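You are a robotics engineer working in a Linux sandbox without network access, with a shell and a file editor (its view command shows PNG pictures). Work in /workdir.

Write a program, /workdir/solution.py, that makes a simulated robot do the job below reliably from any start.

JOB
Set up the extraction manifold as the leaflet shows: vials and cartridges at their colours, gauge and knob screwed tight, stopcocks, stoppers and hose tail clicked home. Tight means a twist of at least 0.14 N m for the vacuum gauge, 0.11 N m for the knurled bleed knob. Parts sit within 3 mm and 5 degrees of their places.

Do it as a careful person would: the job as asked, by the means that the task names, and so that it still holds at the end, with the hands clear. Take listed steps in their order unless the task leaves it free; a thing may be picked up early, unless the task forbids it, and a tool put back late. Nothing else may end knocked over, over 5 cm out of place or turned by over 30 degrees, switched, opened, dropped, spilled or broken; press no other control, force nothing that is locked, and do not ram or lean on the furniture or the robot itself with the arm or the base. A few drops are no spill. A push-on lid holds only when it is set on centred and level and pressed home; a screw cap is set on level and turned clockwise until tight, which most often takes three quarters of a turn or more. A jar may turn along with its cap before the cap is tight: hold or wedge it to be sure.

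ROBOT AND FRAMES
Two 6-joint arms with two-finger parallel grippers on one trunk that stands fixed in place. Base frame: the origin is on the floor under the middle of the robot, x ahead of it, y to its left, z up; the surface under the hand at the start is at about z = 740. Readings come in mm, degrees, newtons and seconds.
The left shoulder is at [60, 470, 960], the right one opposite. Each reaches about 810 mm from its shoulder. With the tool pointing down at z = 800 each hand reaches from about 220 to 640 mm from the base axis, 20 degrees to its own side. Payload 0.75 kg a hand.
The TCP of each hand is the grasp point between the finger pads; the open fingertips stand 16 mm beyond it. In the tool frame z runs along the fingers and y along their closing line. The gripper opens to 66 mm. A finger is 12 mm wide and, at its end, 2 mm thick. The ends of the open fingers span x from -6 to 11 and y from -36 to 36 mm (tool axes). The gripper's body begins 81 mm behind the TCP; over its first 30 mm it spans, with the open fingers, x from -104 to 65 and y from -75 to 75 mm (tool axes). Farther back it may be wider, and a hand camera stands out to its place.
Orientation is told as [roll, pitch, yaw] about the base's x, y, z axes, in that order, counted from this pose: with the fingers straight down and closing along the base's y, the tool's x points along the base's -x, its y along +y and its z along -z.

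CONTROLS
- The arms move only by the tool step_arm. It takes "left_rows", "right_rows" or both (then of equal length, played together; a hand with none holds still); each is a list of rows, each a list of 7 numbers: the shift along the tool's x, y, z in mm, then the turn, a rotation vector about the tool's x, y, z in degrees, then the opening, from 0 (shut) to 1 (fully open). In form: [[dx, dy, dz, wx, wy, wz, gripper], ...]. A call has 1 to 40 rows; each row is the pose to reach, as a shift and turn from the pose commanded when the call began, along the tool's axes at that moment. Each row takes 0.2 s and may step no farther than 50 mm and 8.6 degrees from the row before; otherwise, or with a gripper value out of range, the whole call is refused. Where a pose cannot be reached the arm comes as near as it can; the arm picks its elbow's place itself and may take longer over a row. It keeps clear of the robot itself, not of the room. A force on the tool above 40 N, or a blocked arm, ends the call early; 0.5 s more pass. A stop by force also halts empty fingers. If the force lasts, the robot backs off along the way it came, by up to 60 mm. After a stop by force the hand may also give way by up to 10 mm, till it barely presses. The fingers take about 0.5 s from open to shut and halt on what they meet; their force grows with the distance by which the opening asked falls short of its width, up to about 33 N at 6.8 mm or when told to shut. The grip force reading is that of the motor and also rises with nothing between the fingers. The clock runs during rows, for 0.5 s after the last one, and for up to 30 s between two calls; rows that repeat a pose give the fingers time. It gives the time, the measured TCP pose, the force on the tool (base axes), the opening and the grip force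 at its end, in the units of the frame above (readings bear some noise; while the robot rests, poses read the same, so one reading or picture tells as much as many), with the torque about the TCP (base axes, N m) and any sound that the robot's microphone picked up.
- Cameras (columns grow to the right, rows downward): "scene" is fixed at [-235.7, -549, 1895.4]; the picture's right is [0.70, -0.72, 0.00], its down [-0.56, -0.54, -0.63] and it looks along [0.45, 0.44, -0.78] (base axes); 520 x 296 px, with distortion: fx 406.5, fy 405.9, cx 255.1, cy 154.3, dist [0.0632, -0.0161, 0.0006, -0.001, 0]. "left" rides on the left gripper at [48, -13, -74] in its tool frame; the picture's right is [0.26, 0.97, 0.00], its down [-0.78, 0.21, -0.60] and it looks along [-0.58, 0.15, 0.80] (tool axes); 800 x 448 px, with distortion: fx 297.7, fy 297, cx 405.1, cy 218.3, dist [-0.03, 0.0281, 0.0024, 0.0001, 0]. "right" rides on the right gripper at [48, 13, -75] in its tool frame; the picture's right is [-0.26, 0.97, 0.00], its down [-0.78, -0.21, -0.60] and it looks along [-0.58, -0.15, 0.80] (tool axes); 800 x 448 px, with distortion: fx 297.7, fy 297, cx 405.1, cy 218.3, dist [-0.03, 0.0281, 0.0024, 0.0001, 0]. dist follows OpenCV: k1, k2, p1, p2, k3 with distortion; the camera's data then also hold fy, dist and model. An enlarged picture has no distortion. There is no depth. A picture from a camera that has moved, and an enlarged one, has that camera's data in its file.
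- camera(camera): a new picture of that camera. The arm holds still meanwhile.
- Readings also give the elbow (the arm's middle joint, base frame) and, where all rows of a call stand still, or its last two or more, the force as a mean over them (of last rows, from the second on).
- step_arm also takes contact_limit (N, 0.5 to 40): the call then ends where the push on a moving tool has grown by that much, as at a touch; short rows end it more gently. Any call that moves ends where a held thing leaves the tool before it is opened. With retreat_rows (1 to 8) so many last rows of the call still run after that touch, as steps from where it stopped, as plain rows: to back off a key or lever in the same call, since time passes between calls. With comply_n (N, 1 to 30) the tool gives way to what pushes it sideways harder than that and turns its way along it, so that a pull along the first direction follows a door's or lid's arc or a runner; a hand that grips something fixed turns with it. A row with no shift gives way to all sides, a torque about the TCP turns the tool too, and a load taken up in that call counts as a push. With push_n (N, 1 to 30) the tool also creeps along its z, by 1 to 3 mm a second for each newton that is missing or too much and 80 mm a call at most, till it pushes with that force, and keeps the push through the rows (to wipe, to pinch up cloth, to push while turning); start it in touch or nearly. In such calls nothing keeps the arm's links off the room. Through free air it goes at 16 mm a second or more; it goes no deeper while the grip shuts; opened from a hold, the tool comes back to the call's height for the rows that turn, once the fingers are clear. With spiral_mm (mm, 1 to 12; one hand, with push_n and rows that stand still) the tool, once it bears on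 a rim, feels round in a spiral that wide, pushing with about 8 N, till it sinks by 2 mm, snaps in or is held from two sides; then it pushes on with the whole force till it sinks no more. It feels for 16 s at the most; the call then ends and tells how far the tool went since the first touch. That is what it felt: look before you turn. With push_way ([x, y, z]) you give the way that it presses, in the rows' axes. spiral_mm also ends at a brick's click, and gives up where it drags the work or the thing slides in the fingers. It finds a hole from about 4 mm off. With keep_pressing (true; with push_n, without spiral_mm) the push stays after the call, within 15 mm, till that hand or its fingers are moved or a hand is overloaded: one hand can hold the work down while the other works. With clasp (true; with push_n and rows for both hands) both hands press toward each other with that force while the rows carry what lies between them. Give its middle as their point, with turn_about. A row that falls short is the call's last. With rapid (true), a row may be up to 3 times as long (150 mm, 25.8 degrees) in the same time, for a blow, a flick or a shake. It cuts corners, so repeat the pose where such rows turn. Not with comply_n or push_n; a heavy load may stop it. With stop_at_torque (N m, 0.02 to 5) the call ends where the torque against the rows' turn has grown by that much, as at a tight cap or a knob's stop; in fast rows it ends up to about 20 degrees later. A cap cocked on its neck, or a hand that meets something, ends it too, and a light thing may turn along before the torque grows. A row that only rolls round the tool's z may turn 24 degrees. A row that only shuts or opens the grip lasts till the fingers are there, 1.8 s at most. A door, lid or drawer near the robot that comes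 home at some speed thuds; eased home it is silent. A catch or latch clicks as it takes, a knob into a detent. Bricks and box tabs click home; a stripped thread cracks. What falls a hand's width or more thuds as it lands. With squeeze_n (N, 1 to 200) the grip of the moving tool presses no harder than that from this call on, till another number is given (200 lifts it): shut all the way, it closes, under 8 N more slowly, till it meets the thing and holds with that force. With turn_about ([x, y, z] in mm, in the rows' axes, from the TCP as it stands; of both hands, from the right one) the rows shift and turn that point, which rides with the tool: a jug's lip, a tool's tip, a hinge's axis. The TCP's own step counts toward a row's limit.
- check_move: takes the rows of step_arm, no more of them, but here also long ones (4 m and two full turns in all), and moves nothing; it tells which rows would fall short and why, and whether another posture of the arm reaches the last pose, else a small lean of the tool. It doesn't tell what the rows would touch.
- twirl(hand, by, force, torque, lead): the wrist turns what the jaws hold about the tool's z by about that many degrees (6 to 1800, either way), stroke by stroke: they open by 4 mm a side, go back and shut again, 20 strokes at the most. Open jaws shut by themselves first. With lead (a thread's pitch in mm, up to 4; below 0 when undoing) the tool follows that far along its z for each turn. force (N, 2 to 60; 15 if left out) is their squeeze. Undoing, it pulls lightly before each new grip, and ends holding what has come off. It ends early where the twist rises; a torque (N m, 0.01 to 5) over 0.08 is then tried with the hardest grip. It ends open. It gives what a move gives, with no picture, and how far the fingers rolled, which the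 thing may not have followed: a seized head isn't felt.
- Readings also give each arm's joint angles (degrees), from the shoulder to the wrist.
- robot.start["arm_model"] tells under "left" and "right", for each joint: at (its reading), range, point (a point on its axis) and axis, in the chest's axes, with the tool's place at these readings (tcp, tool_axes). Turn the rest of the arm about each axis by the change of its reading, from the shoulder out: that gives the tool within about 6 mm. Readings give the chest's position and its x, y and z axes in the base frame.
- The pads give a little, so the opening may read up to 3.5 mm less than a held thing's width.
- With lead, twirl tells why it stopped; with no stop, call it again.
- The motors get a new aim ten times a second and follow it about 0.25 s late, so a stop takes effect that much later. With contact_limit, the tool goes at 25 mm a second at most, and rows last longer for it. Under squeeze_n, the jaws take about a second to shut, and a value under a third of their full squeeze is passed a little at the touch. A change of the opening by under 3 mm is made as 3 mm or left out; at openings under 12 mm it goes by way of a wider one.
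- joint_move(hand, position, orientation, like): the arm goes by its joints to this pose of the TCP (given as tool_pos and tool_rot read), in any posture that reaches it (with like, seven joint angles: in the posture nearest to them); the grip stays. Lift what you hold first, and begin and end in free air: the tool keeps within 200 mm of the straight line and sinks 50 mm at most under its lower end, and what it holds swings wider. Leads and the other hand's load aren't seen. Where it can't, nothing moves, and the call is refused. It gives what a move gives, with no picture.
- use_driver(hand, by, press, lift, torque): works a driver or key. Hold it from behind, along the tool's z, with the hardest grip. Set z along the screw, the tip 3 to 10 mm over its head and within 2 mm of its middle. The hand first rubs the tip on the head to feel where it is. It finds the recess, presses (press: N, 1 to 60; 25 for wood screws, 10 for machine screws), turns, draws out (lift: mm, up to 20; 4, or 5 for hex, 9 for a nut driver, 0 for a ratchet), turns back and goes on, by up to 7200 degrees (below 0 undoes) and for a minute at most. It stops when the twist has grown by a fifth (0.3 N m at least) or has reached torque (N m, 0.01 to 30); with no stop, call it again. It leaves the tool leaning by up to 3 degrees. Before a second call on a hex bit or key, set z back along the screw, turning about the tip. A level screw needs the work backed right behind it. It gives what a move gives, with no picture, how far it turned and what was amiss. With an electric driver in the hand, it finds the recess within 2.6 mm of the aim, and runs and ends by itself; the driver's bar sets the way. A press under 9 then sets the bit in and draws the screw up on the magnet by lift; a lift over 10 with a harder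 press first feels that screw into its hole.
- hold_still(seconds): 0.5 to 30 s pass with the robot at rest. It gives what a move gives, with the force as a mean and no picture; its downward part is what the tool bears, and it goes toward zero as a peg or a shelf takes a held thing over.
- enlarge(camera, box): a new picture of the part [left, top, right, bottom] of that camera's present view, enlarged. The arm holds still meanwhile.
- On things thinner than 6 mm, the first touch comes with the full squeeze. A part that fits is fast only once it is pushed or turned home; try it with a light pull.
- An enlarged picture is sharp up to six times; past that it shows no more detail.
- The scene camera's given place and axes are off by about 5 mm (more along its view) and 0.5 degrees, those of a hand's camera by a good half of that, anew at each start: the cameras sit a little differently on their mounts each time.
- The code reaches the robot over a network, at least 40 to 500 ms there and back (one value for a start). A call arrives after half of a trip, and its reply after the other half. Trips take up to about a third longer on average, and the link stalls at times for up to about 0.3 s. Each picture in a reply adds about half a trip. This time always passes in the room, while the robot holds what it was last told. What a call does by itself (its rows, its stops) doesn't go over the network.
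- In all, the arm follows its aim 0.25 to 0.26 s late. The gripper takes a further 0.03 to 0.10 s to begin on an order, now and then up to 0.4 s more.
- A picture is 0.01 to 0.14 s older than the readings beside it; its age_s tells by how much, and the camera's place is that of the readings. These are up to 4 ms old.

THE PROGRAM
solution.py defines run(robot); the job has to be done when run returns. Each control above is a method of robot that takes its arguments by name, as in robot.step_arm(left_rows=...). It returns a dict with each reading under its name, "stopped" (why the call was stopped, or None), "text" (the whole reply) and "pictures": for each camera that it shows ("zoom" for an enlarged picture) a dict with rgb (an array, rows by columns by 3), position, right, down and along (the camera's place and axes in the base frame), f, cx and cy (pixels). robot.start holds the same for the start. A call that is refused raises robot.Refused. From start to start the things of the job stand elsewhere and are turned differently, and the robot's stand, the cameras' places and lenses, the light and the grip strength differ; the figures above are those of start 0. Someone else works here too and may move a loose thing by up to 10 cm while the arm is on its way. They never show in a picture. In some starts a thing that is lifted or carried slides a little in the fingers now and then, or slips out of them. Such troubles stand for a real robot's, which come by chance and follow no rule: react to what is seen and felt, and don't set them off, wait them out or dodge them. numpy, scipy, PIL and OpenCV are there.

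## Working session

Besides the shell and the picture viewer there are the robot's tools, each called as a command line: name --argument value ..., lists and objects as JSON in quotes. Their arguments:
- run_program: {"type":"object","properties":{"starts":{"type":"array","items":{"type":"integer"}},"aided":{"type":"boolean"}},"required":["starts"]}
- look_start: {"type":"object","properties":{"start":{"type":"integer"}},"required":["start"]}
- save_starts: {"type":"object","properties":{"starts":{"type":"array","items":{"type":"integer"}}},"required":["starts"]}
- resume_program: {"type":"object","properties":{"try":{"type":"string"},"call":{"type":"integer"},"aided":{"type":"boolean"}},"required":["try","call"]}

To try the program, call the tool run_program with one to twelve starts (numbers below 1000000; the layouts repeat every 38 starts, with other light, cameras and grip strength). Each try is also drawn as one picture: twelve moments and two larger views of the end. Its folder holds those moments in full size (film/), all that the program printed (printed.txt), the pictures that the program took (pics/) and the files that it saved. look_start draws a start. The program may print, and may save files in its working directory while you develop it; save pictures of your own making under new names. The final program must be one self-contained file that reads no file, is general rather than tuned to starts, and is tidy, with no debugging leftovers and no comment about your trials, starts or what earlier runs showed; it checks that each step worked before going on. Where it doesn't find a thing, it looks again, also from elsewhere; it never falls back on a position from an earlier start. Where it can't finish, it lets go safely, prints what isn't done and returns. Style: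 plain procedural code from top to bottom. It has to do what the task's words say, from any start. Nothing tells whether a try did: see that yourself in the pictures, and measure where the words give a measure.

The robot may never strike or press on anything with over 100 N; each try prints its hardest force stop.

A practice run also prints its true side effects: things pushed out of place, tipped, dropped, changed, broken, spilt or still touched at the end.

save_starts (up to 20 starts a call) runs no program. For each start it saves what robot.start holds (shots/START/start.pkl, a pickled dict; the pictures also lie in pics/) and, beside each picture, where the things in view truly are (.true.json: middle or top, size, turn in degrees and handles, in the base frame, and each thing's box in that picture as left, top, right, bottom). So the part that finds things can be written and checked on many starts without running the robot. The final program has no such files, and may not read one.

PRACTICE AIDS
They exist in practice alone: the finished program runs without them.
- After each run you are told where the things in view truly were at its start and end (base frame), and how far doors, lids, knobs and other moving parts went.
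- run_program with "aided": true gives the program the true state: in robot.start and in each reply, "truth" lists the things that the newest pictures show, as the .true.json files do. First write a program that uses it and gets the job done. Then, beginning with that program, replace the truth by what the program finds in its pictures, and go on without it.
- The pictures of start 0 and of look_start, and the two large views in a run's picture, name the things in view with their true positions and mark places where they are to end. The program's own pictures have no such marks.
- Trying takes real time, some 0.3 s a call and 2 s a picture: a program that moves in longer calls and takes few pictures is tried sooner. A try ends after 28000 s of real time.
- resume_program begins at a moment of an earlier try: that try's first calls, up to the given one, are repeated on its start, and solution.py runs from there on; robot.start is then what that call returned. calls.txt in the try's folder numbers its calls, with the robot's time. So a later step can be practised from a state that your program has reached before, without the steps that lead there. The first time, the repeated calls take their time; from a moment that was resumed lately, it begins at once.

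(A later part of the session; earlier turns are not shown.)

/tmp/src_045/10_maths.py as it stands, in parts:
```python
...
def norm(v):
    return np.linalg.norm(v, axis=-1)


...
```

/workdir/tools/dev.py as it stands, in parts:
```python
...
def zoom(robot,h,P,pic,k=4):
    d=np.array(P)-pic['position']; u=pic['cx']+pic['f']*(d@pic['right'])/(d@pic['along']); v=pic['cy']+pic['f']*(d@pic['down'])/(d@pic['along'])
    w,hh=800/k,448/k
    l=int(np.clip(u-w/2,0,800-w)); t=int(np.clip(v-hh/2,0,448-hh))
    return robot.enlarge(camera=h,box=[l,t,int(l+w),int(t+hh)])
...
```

```bash
cd /workdir && cat > /tmp/mont3.py <<'E'
import glob, json, os, numpy as np, cv2
END={254:(477,269,-128),255:(420,59,113),257:(459,192,-94),258:(519,211,-103),260:(467,236,-98),261:(407,145,130),263:(438,262,91),244:(392,130,-167),249:(517,147,-95),228:(435,188,65),232:(450,172,99),240:(363,175,-38)}
def proj(d,X):
    v=X-np.array(d['position']); z=v@np.array(d['along'])
    return np.stack([v@np.array(d['right'])/z*d['f']+d['cx'],v@np.array(d['down'])/z*d['f']+d['cy']],-1),z
num=lambda f:int(os.path.basename(f).split('_')[0])
tiles=[]
for s,(x,y,a) in END.items():
    a=np.radians(a); R=np.array([[np.cos(a),-np.sin(a),0],[np.sin(a),np.cos(a),0],[0,0,1]])
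    W=lambda L:(np.array(L,float)-[54,0,0])@R.T+[x,y,0]
    fs=sorted(glob.glob(f'runs/045_start{s}/pics/*zoom.json'),key=num); good=[]
    for f in fs:
        d=json.load(open(f)); uv,z=proj(d,W([[40,0,770]])); ax=np.array(d['along'])
        dist=np.linalg.norm(W([[40,0,770]])[0]-d['position'])
        miss=np.linalg.norm(np.cross(ax,W([[40,0,770]])[0]-d['position']))
        if 270<dist<430 and miss<75 and z[0]>0: good.append((num(f),f,d))
    runs=[]
    for g in good:
        if runs and g[0]-runs[-1][-1][0]<=5: runs[-1].append(g)
        else: runs.append([g])
    cand=[r for r in runs if len(r)>=3] or runs
    print(s,[[g[0] for g in r] for r in runs if len(r)>1])
    g=cand[-1][0] if len(cand[-1])==3 else cand[-1][-3:][0]
    uv,_=proj(g[2],W([[-120,-55,830],[-120,55,830],[230,55,780],[230,-55,780]]))
    im=cv2.imread(g[1][:-5]+'.png'); c=uv.mean(0); h=max(np.ptp(uv[:,0])*.56,np.ptp(uv[:,1])*.56*4/3)
    k=200/h; M=np.array([[k,0,200-k*c[0]],[0,k,150-k*c[1]]])
    t=cv2.warpAffine(im,M,(400,300),flags=cv2.INTER_AREA); cv2.putText(t,f'{s} #{g[0]}',(4,16),0,.5,(0,0,255),1); tiles.append(t)
cv2.imwrite('v/pre.png',np.vstack([np.hstack(tiles[i:i+4]) for i in (0,4,8)]))
E
python /tmp/mont3.py
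```

```text
254 [[1024, 1025], [1191, 1192]]
255 [[103, 105], [933, 934], [1019, 1020], [1047, 1048]]
257 [[1151, 1152]]
258 [[1248, 1249]]
260 [[631, 632], [910, 911], [961, 962]]
261 []
263 []
244 []
249 [[1556, 1557], [1587, 1588], [1640, 1641]]
228 [[890, 891]]
232 [[129, 131, 133], [145, 147, 150]]
240 [[1322, 1323], [1352, 1353]]
```

View /workdir/v/pre.png

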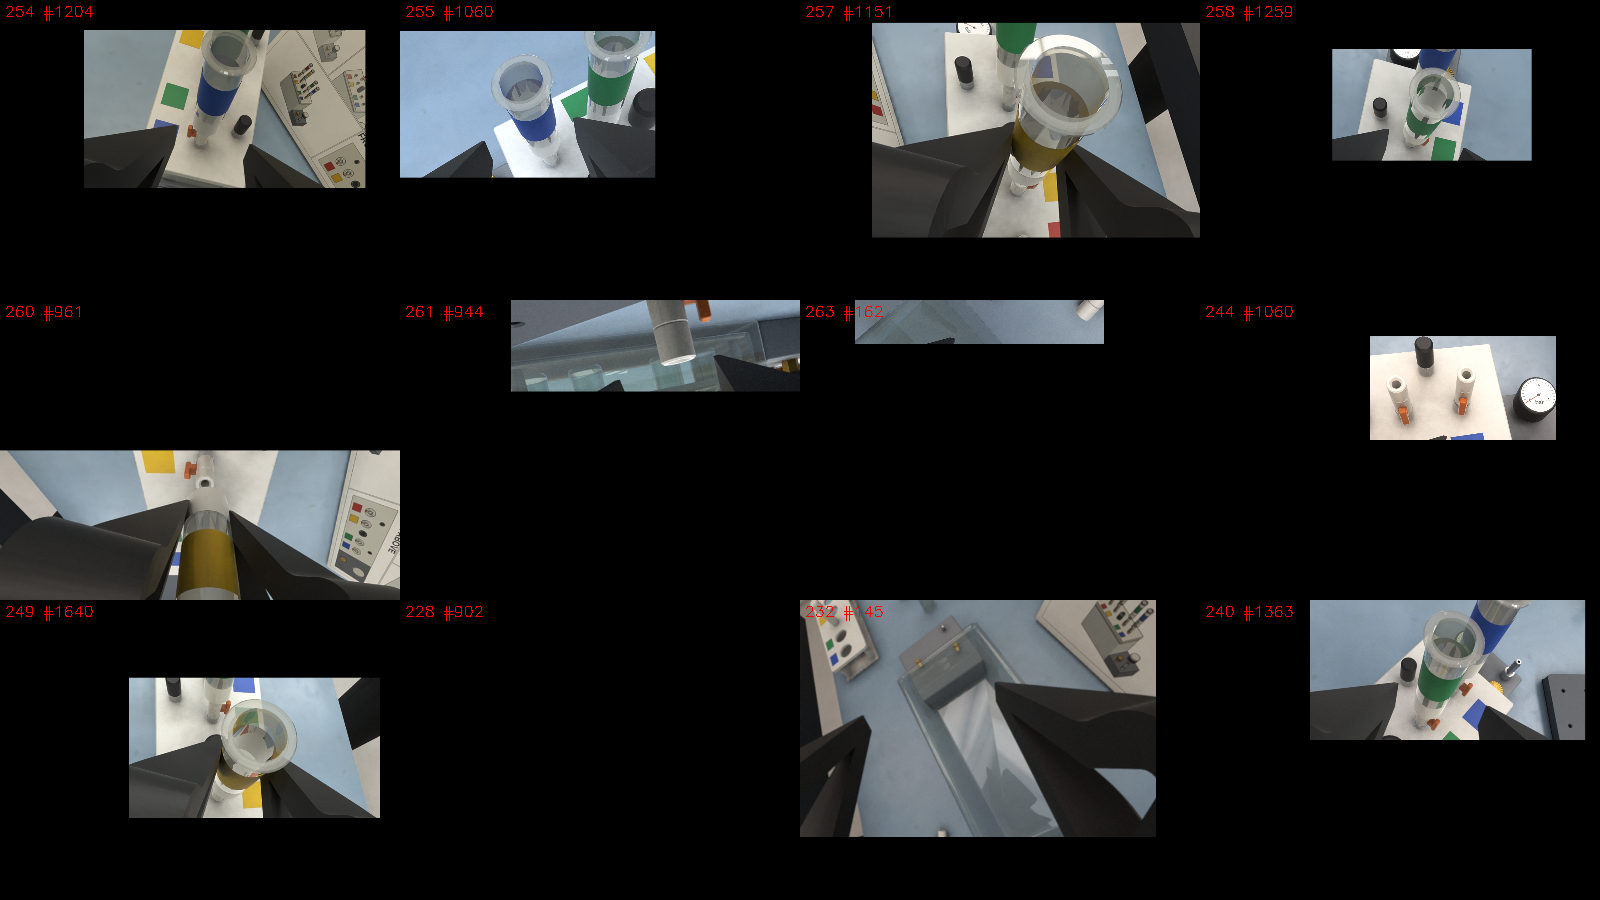

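```bash
cd /workdir && cat > /tmp/mont4.py <<'E'
import glob, json, os, numpy as np, cv2
END={254:(477,269,-128),255:(420,59,113),257:(459,192,-94),258:(519,211,-103),260:(467,236,-98),261:(407,145,130),263:(438,262,91),244:(392,130,-167),249:(517,147,-95),228:(435,188,65),232:(450,172,99),240:(363,175,-38)}
def proj(d,X):
    v=X-np.array(d['position']); z=v@np.array(d['along'])
    return np.stack([v@np.array(d['right'])/z*d['f']+d['cx'],v@np.array(d['down'])/z*d['f']+d['cy']],-1),z
num=lambda f:int(os.path.basename(f).split('_')[0])
for s in END:
    fs=sorted(glob.glob(f'runs/045_start{s}/pics/*.json'),key=num)
    n=[num(f) for f in fs]; print(s,len(n),'gaps',[(a,b) for a,b in zip(n,n[1:]) if b-a>40], [os.path.basename(f)[3:-5] for f in sorted(glob.glob(f'runs/045_start{s}/film/*.png'))][6:10])
tiles=[]
for s in END:
    fs=sorted(glob.glob(f'runs/045_start{s}/film/*.png'))
    tiles.append(np.hstack([cv2.resize(cv2.imread(f)[60:340,130:510],(304,224),interpolation=cv2.INTER_AREA) for f in (fs[7],fs[8],fs[11])]))
    cv2.putText(tiles[-1],str(s),(4,16),0,.5,(0,0,255),1)
cv2.imwrite('v/pre.png',np.vstack([np.hstack(tiles[i:i+2]) for i in range(0,12,2)]))
E
python /tmp/mont4.py
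```

```text
254 275 gaps [] ['773', '1008', '1245', '1533']
255 214 gaps [] ['739', '963', '1190', '1466']
257 256 gaps [] ['776', '1011', '1247', '1535']
258 317 gaps [] ['886', '1097', '1356', '1669']
260 205 gaps [] ['798', '992', '1222', '1512']
261 219 gaps [] ['760', '989', '1220', '1500']
263 240 gaps [] ['766', '999', '1235', '1445']
244 261 gaps [] ['904', '1117', '1382', '1704']
249 347 gaps [] ['1239', '1695', '2310', '2991']
228 231 gaps [] ['736', '958', '1183', '1456']
232 246 gaps [] ['820', '1011', '1246', '1535']
240 267 gaps [] ['899', '1110', '1365', '1864']
```

View /workdir/v/pre.png

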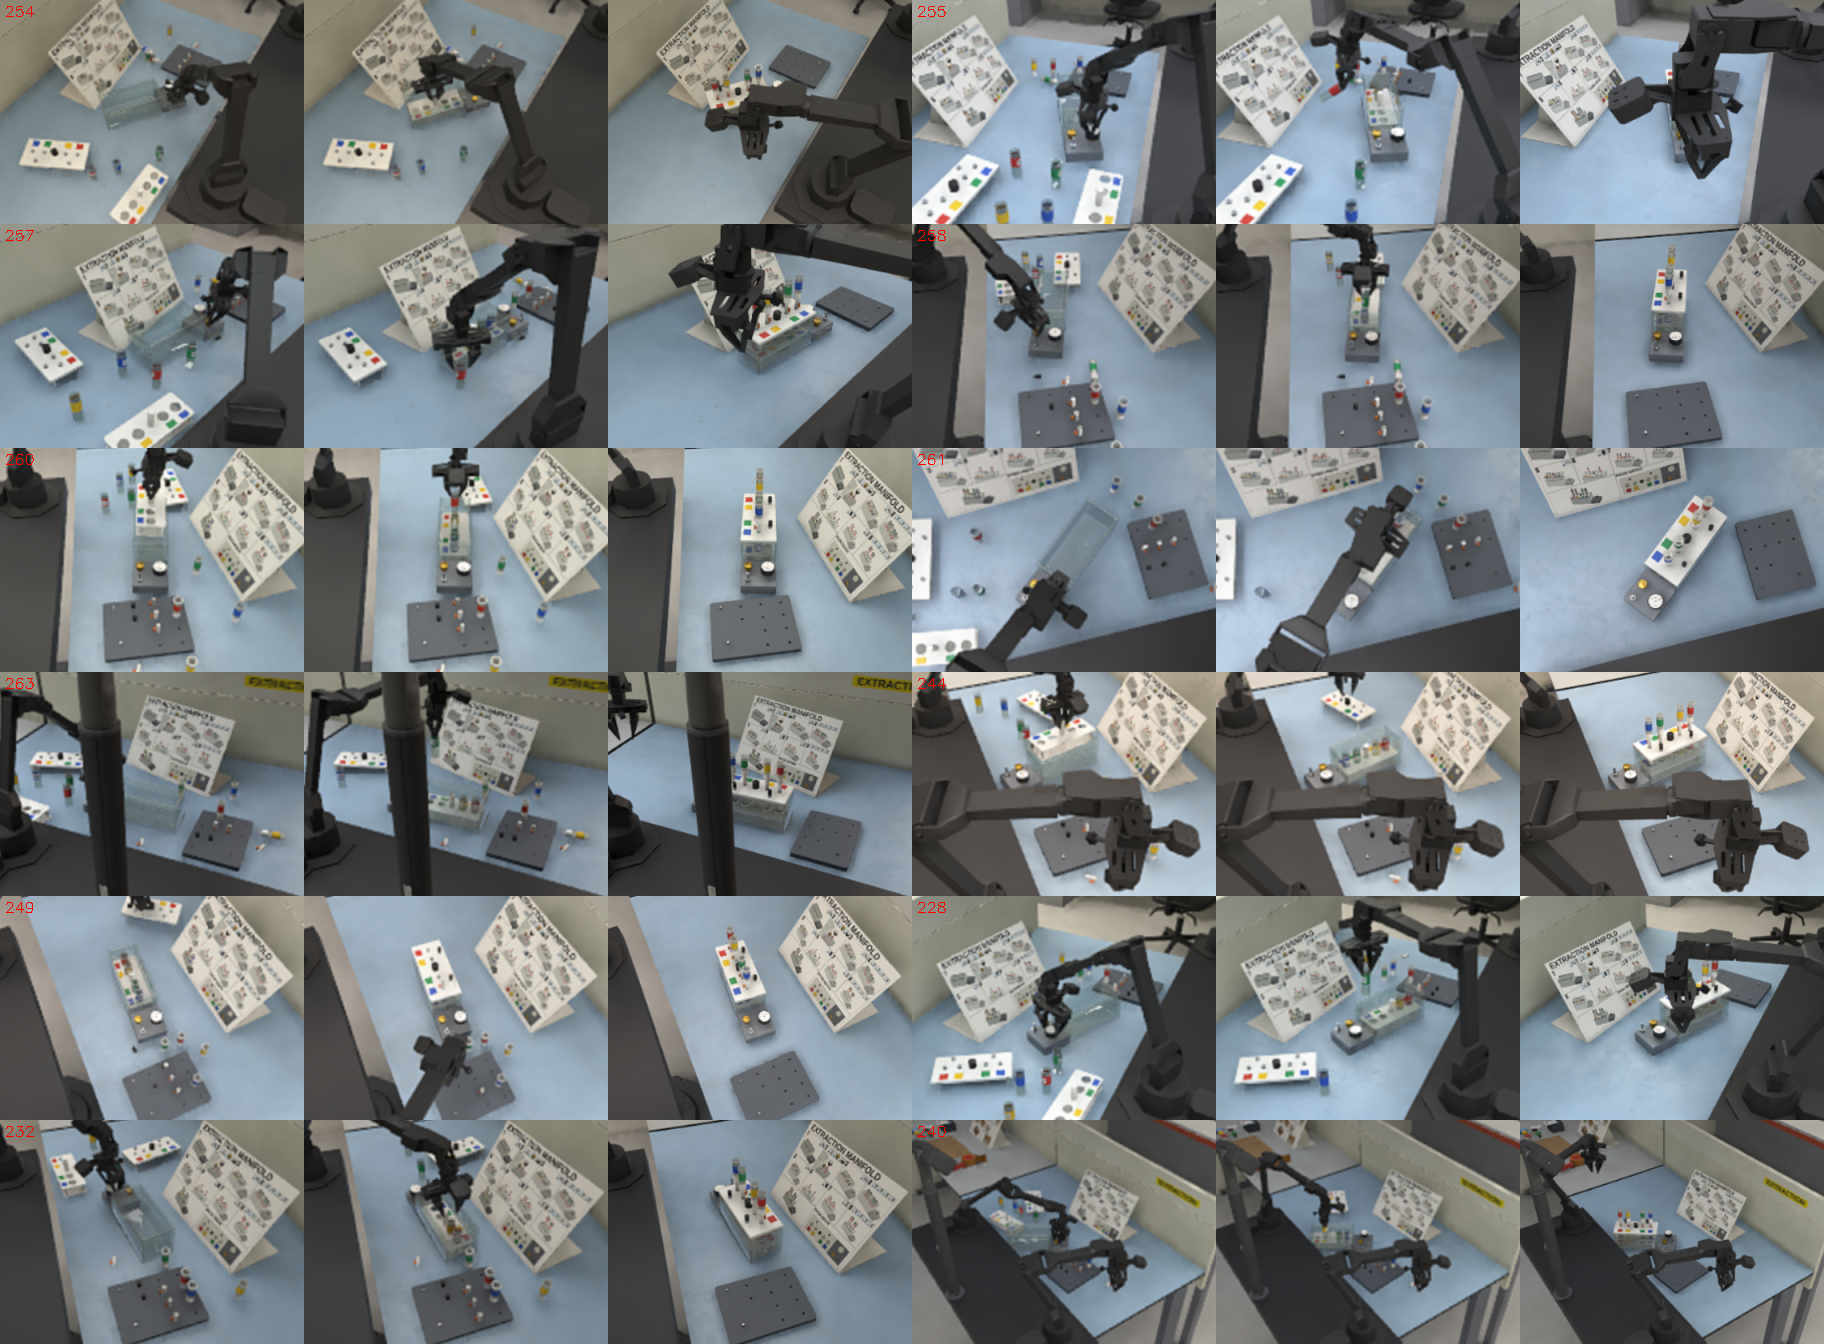

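```bash
cd /workdir && cat > /tmp/mont5.py <<'E'
import glob, json, os, numpy as np, cv2
END={263:(438,262,91),257:(459,192,-94),232:(450,172,99),255:(420,59,113)}
def proj(d,X):
    v=X-np.array(d['position']); z=v@np.array(d['along'])
    return np.stack([v@np.array(d['right'])/z*d['f']+d['cx'],v@np.array(d['down'])/z*d['f']+d['cy']],-1),z
num=lambda f:int(os.path.basename(f).split('_')[0])
rows=[]
for s,(x,y,a) in END.items():
    a=np.radians(a); R=np.array([[np.cos(a),-np.sin(a),0],[np.sin(a),np.cos(a),0],[0,0,1]])
    W=lambda L:(np.array(L,float)-[54,0,0])@R.T+[x,y,0]
    c=[]
    for f in sorted(glob.glob(f'runs/045_start{s}/pics/*.json'),key=num):
        if num(f)<420: continue
        d=json.load(open(f)); uv,z=proj(d,W([[183,-8,792]]))
        if not 100<z[0]<520: continue
        im=cv2.imread(f[:-5]+'.png'); k=150/(72*d['f']/z[0])
        t=cv2.warpAffine(im,np.array([[k,0,150-k*uv[0,0]],[0,k,120-k*uv[0,1]]]),(300,240),flags=cv2.INTER_LINEAR)
        g=t.astype(int); brass=((g[...,2]>1.5*g[...,0]+15)&(g[...,1]>1.25*g[...,0]+8)&(g[...,1]>.6*g[...,2])).mean(); dark=(g.max(-1)<50).mean()
        if .004<brass<.08: cv2.putText(t,f'{s} #{num(f)}',(4,16),0,.5,(0,0,255),1); c.append((dark,num(f),t))
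    c=sorted(sorted(c,key=lambda v:v[0])[:5],key=lambda v:v[1]); ts=[v[2] for v in c]+[np.zeros((240,300,3),np.uint8)]*(5-len(c))
    rows.append(np.hstack(ts))
cv2.imwrite('v/fit.png',np.vstack(rows))
E
python /tmp/mont5.py; cmp solution.py runs/045_start240/solution.py && echo same
```

```text
same
```

View /workdir/v/fit.png

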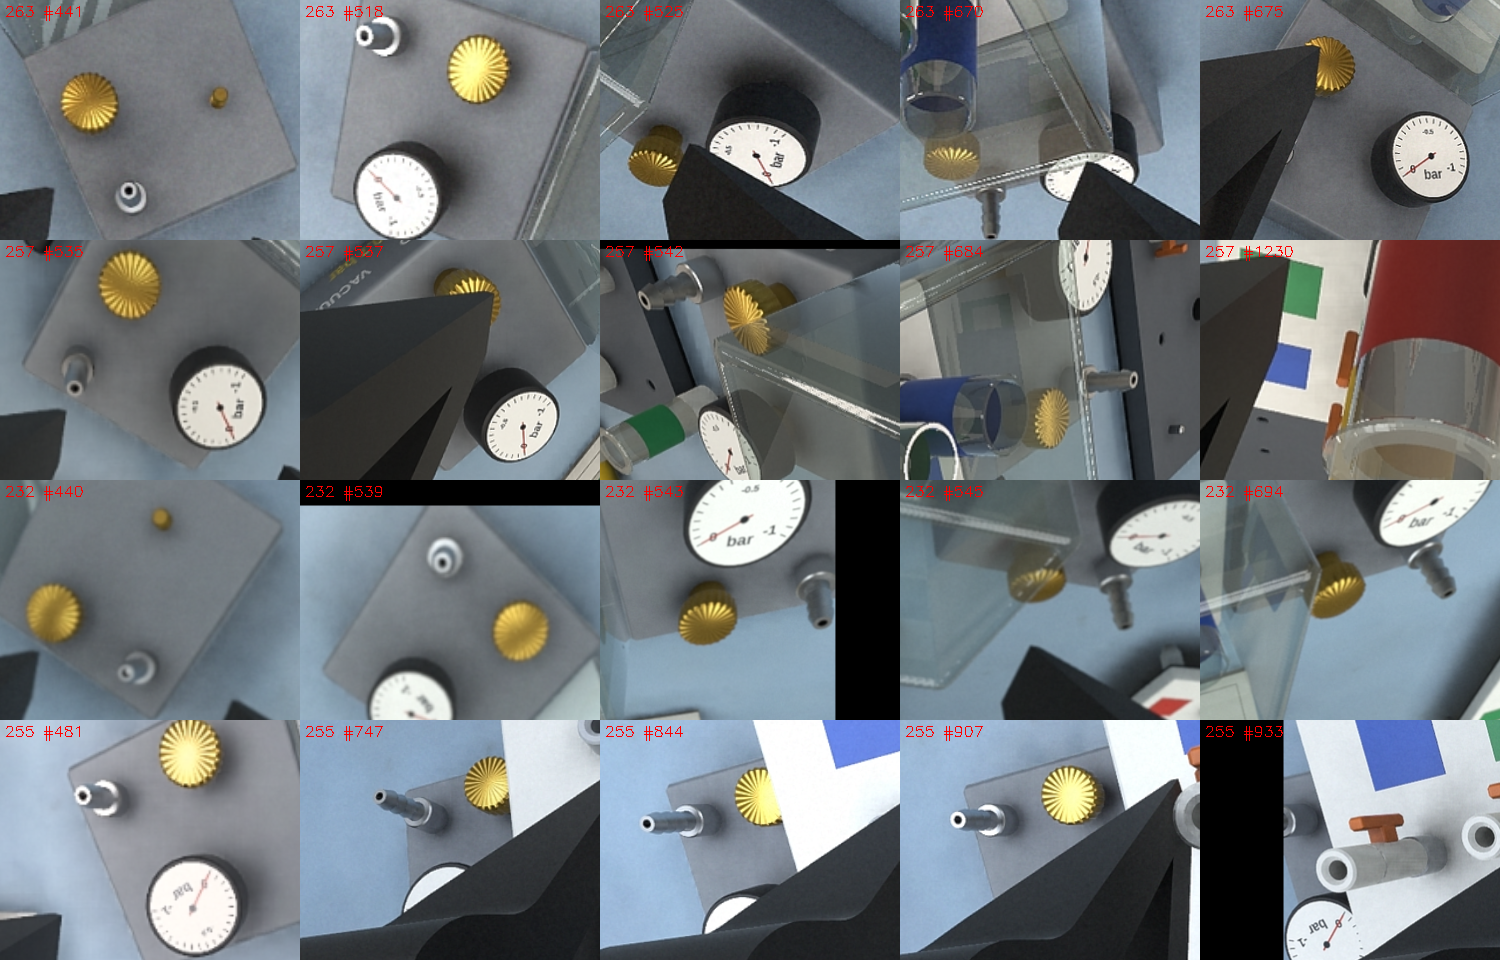

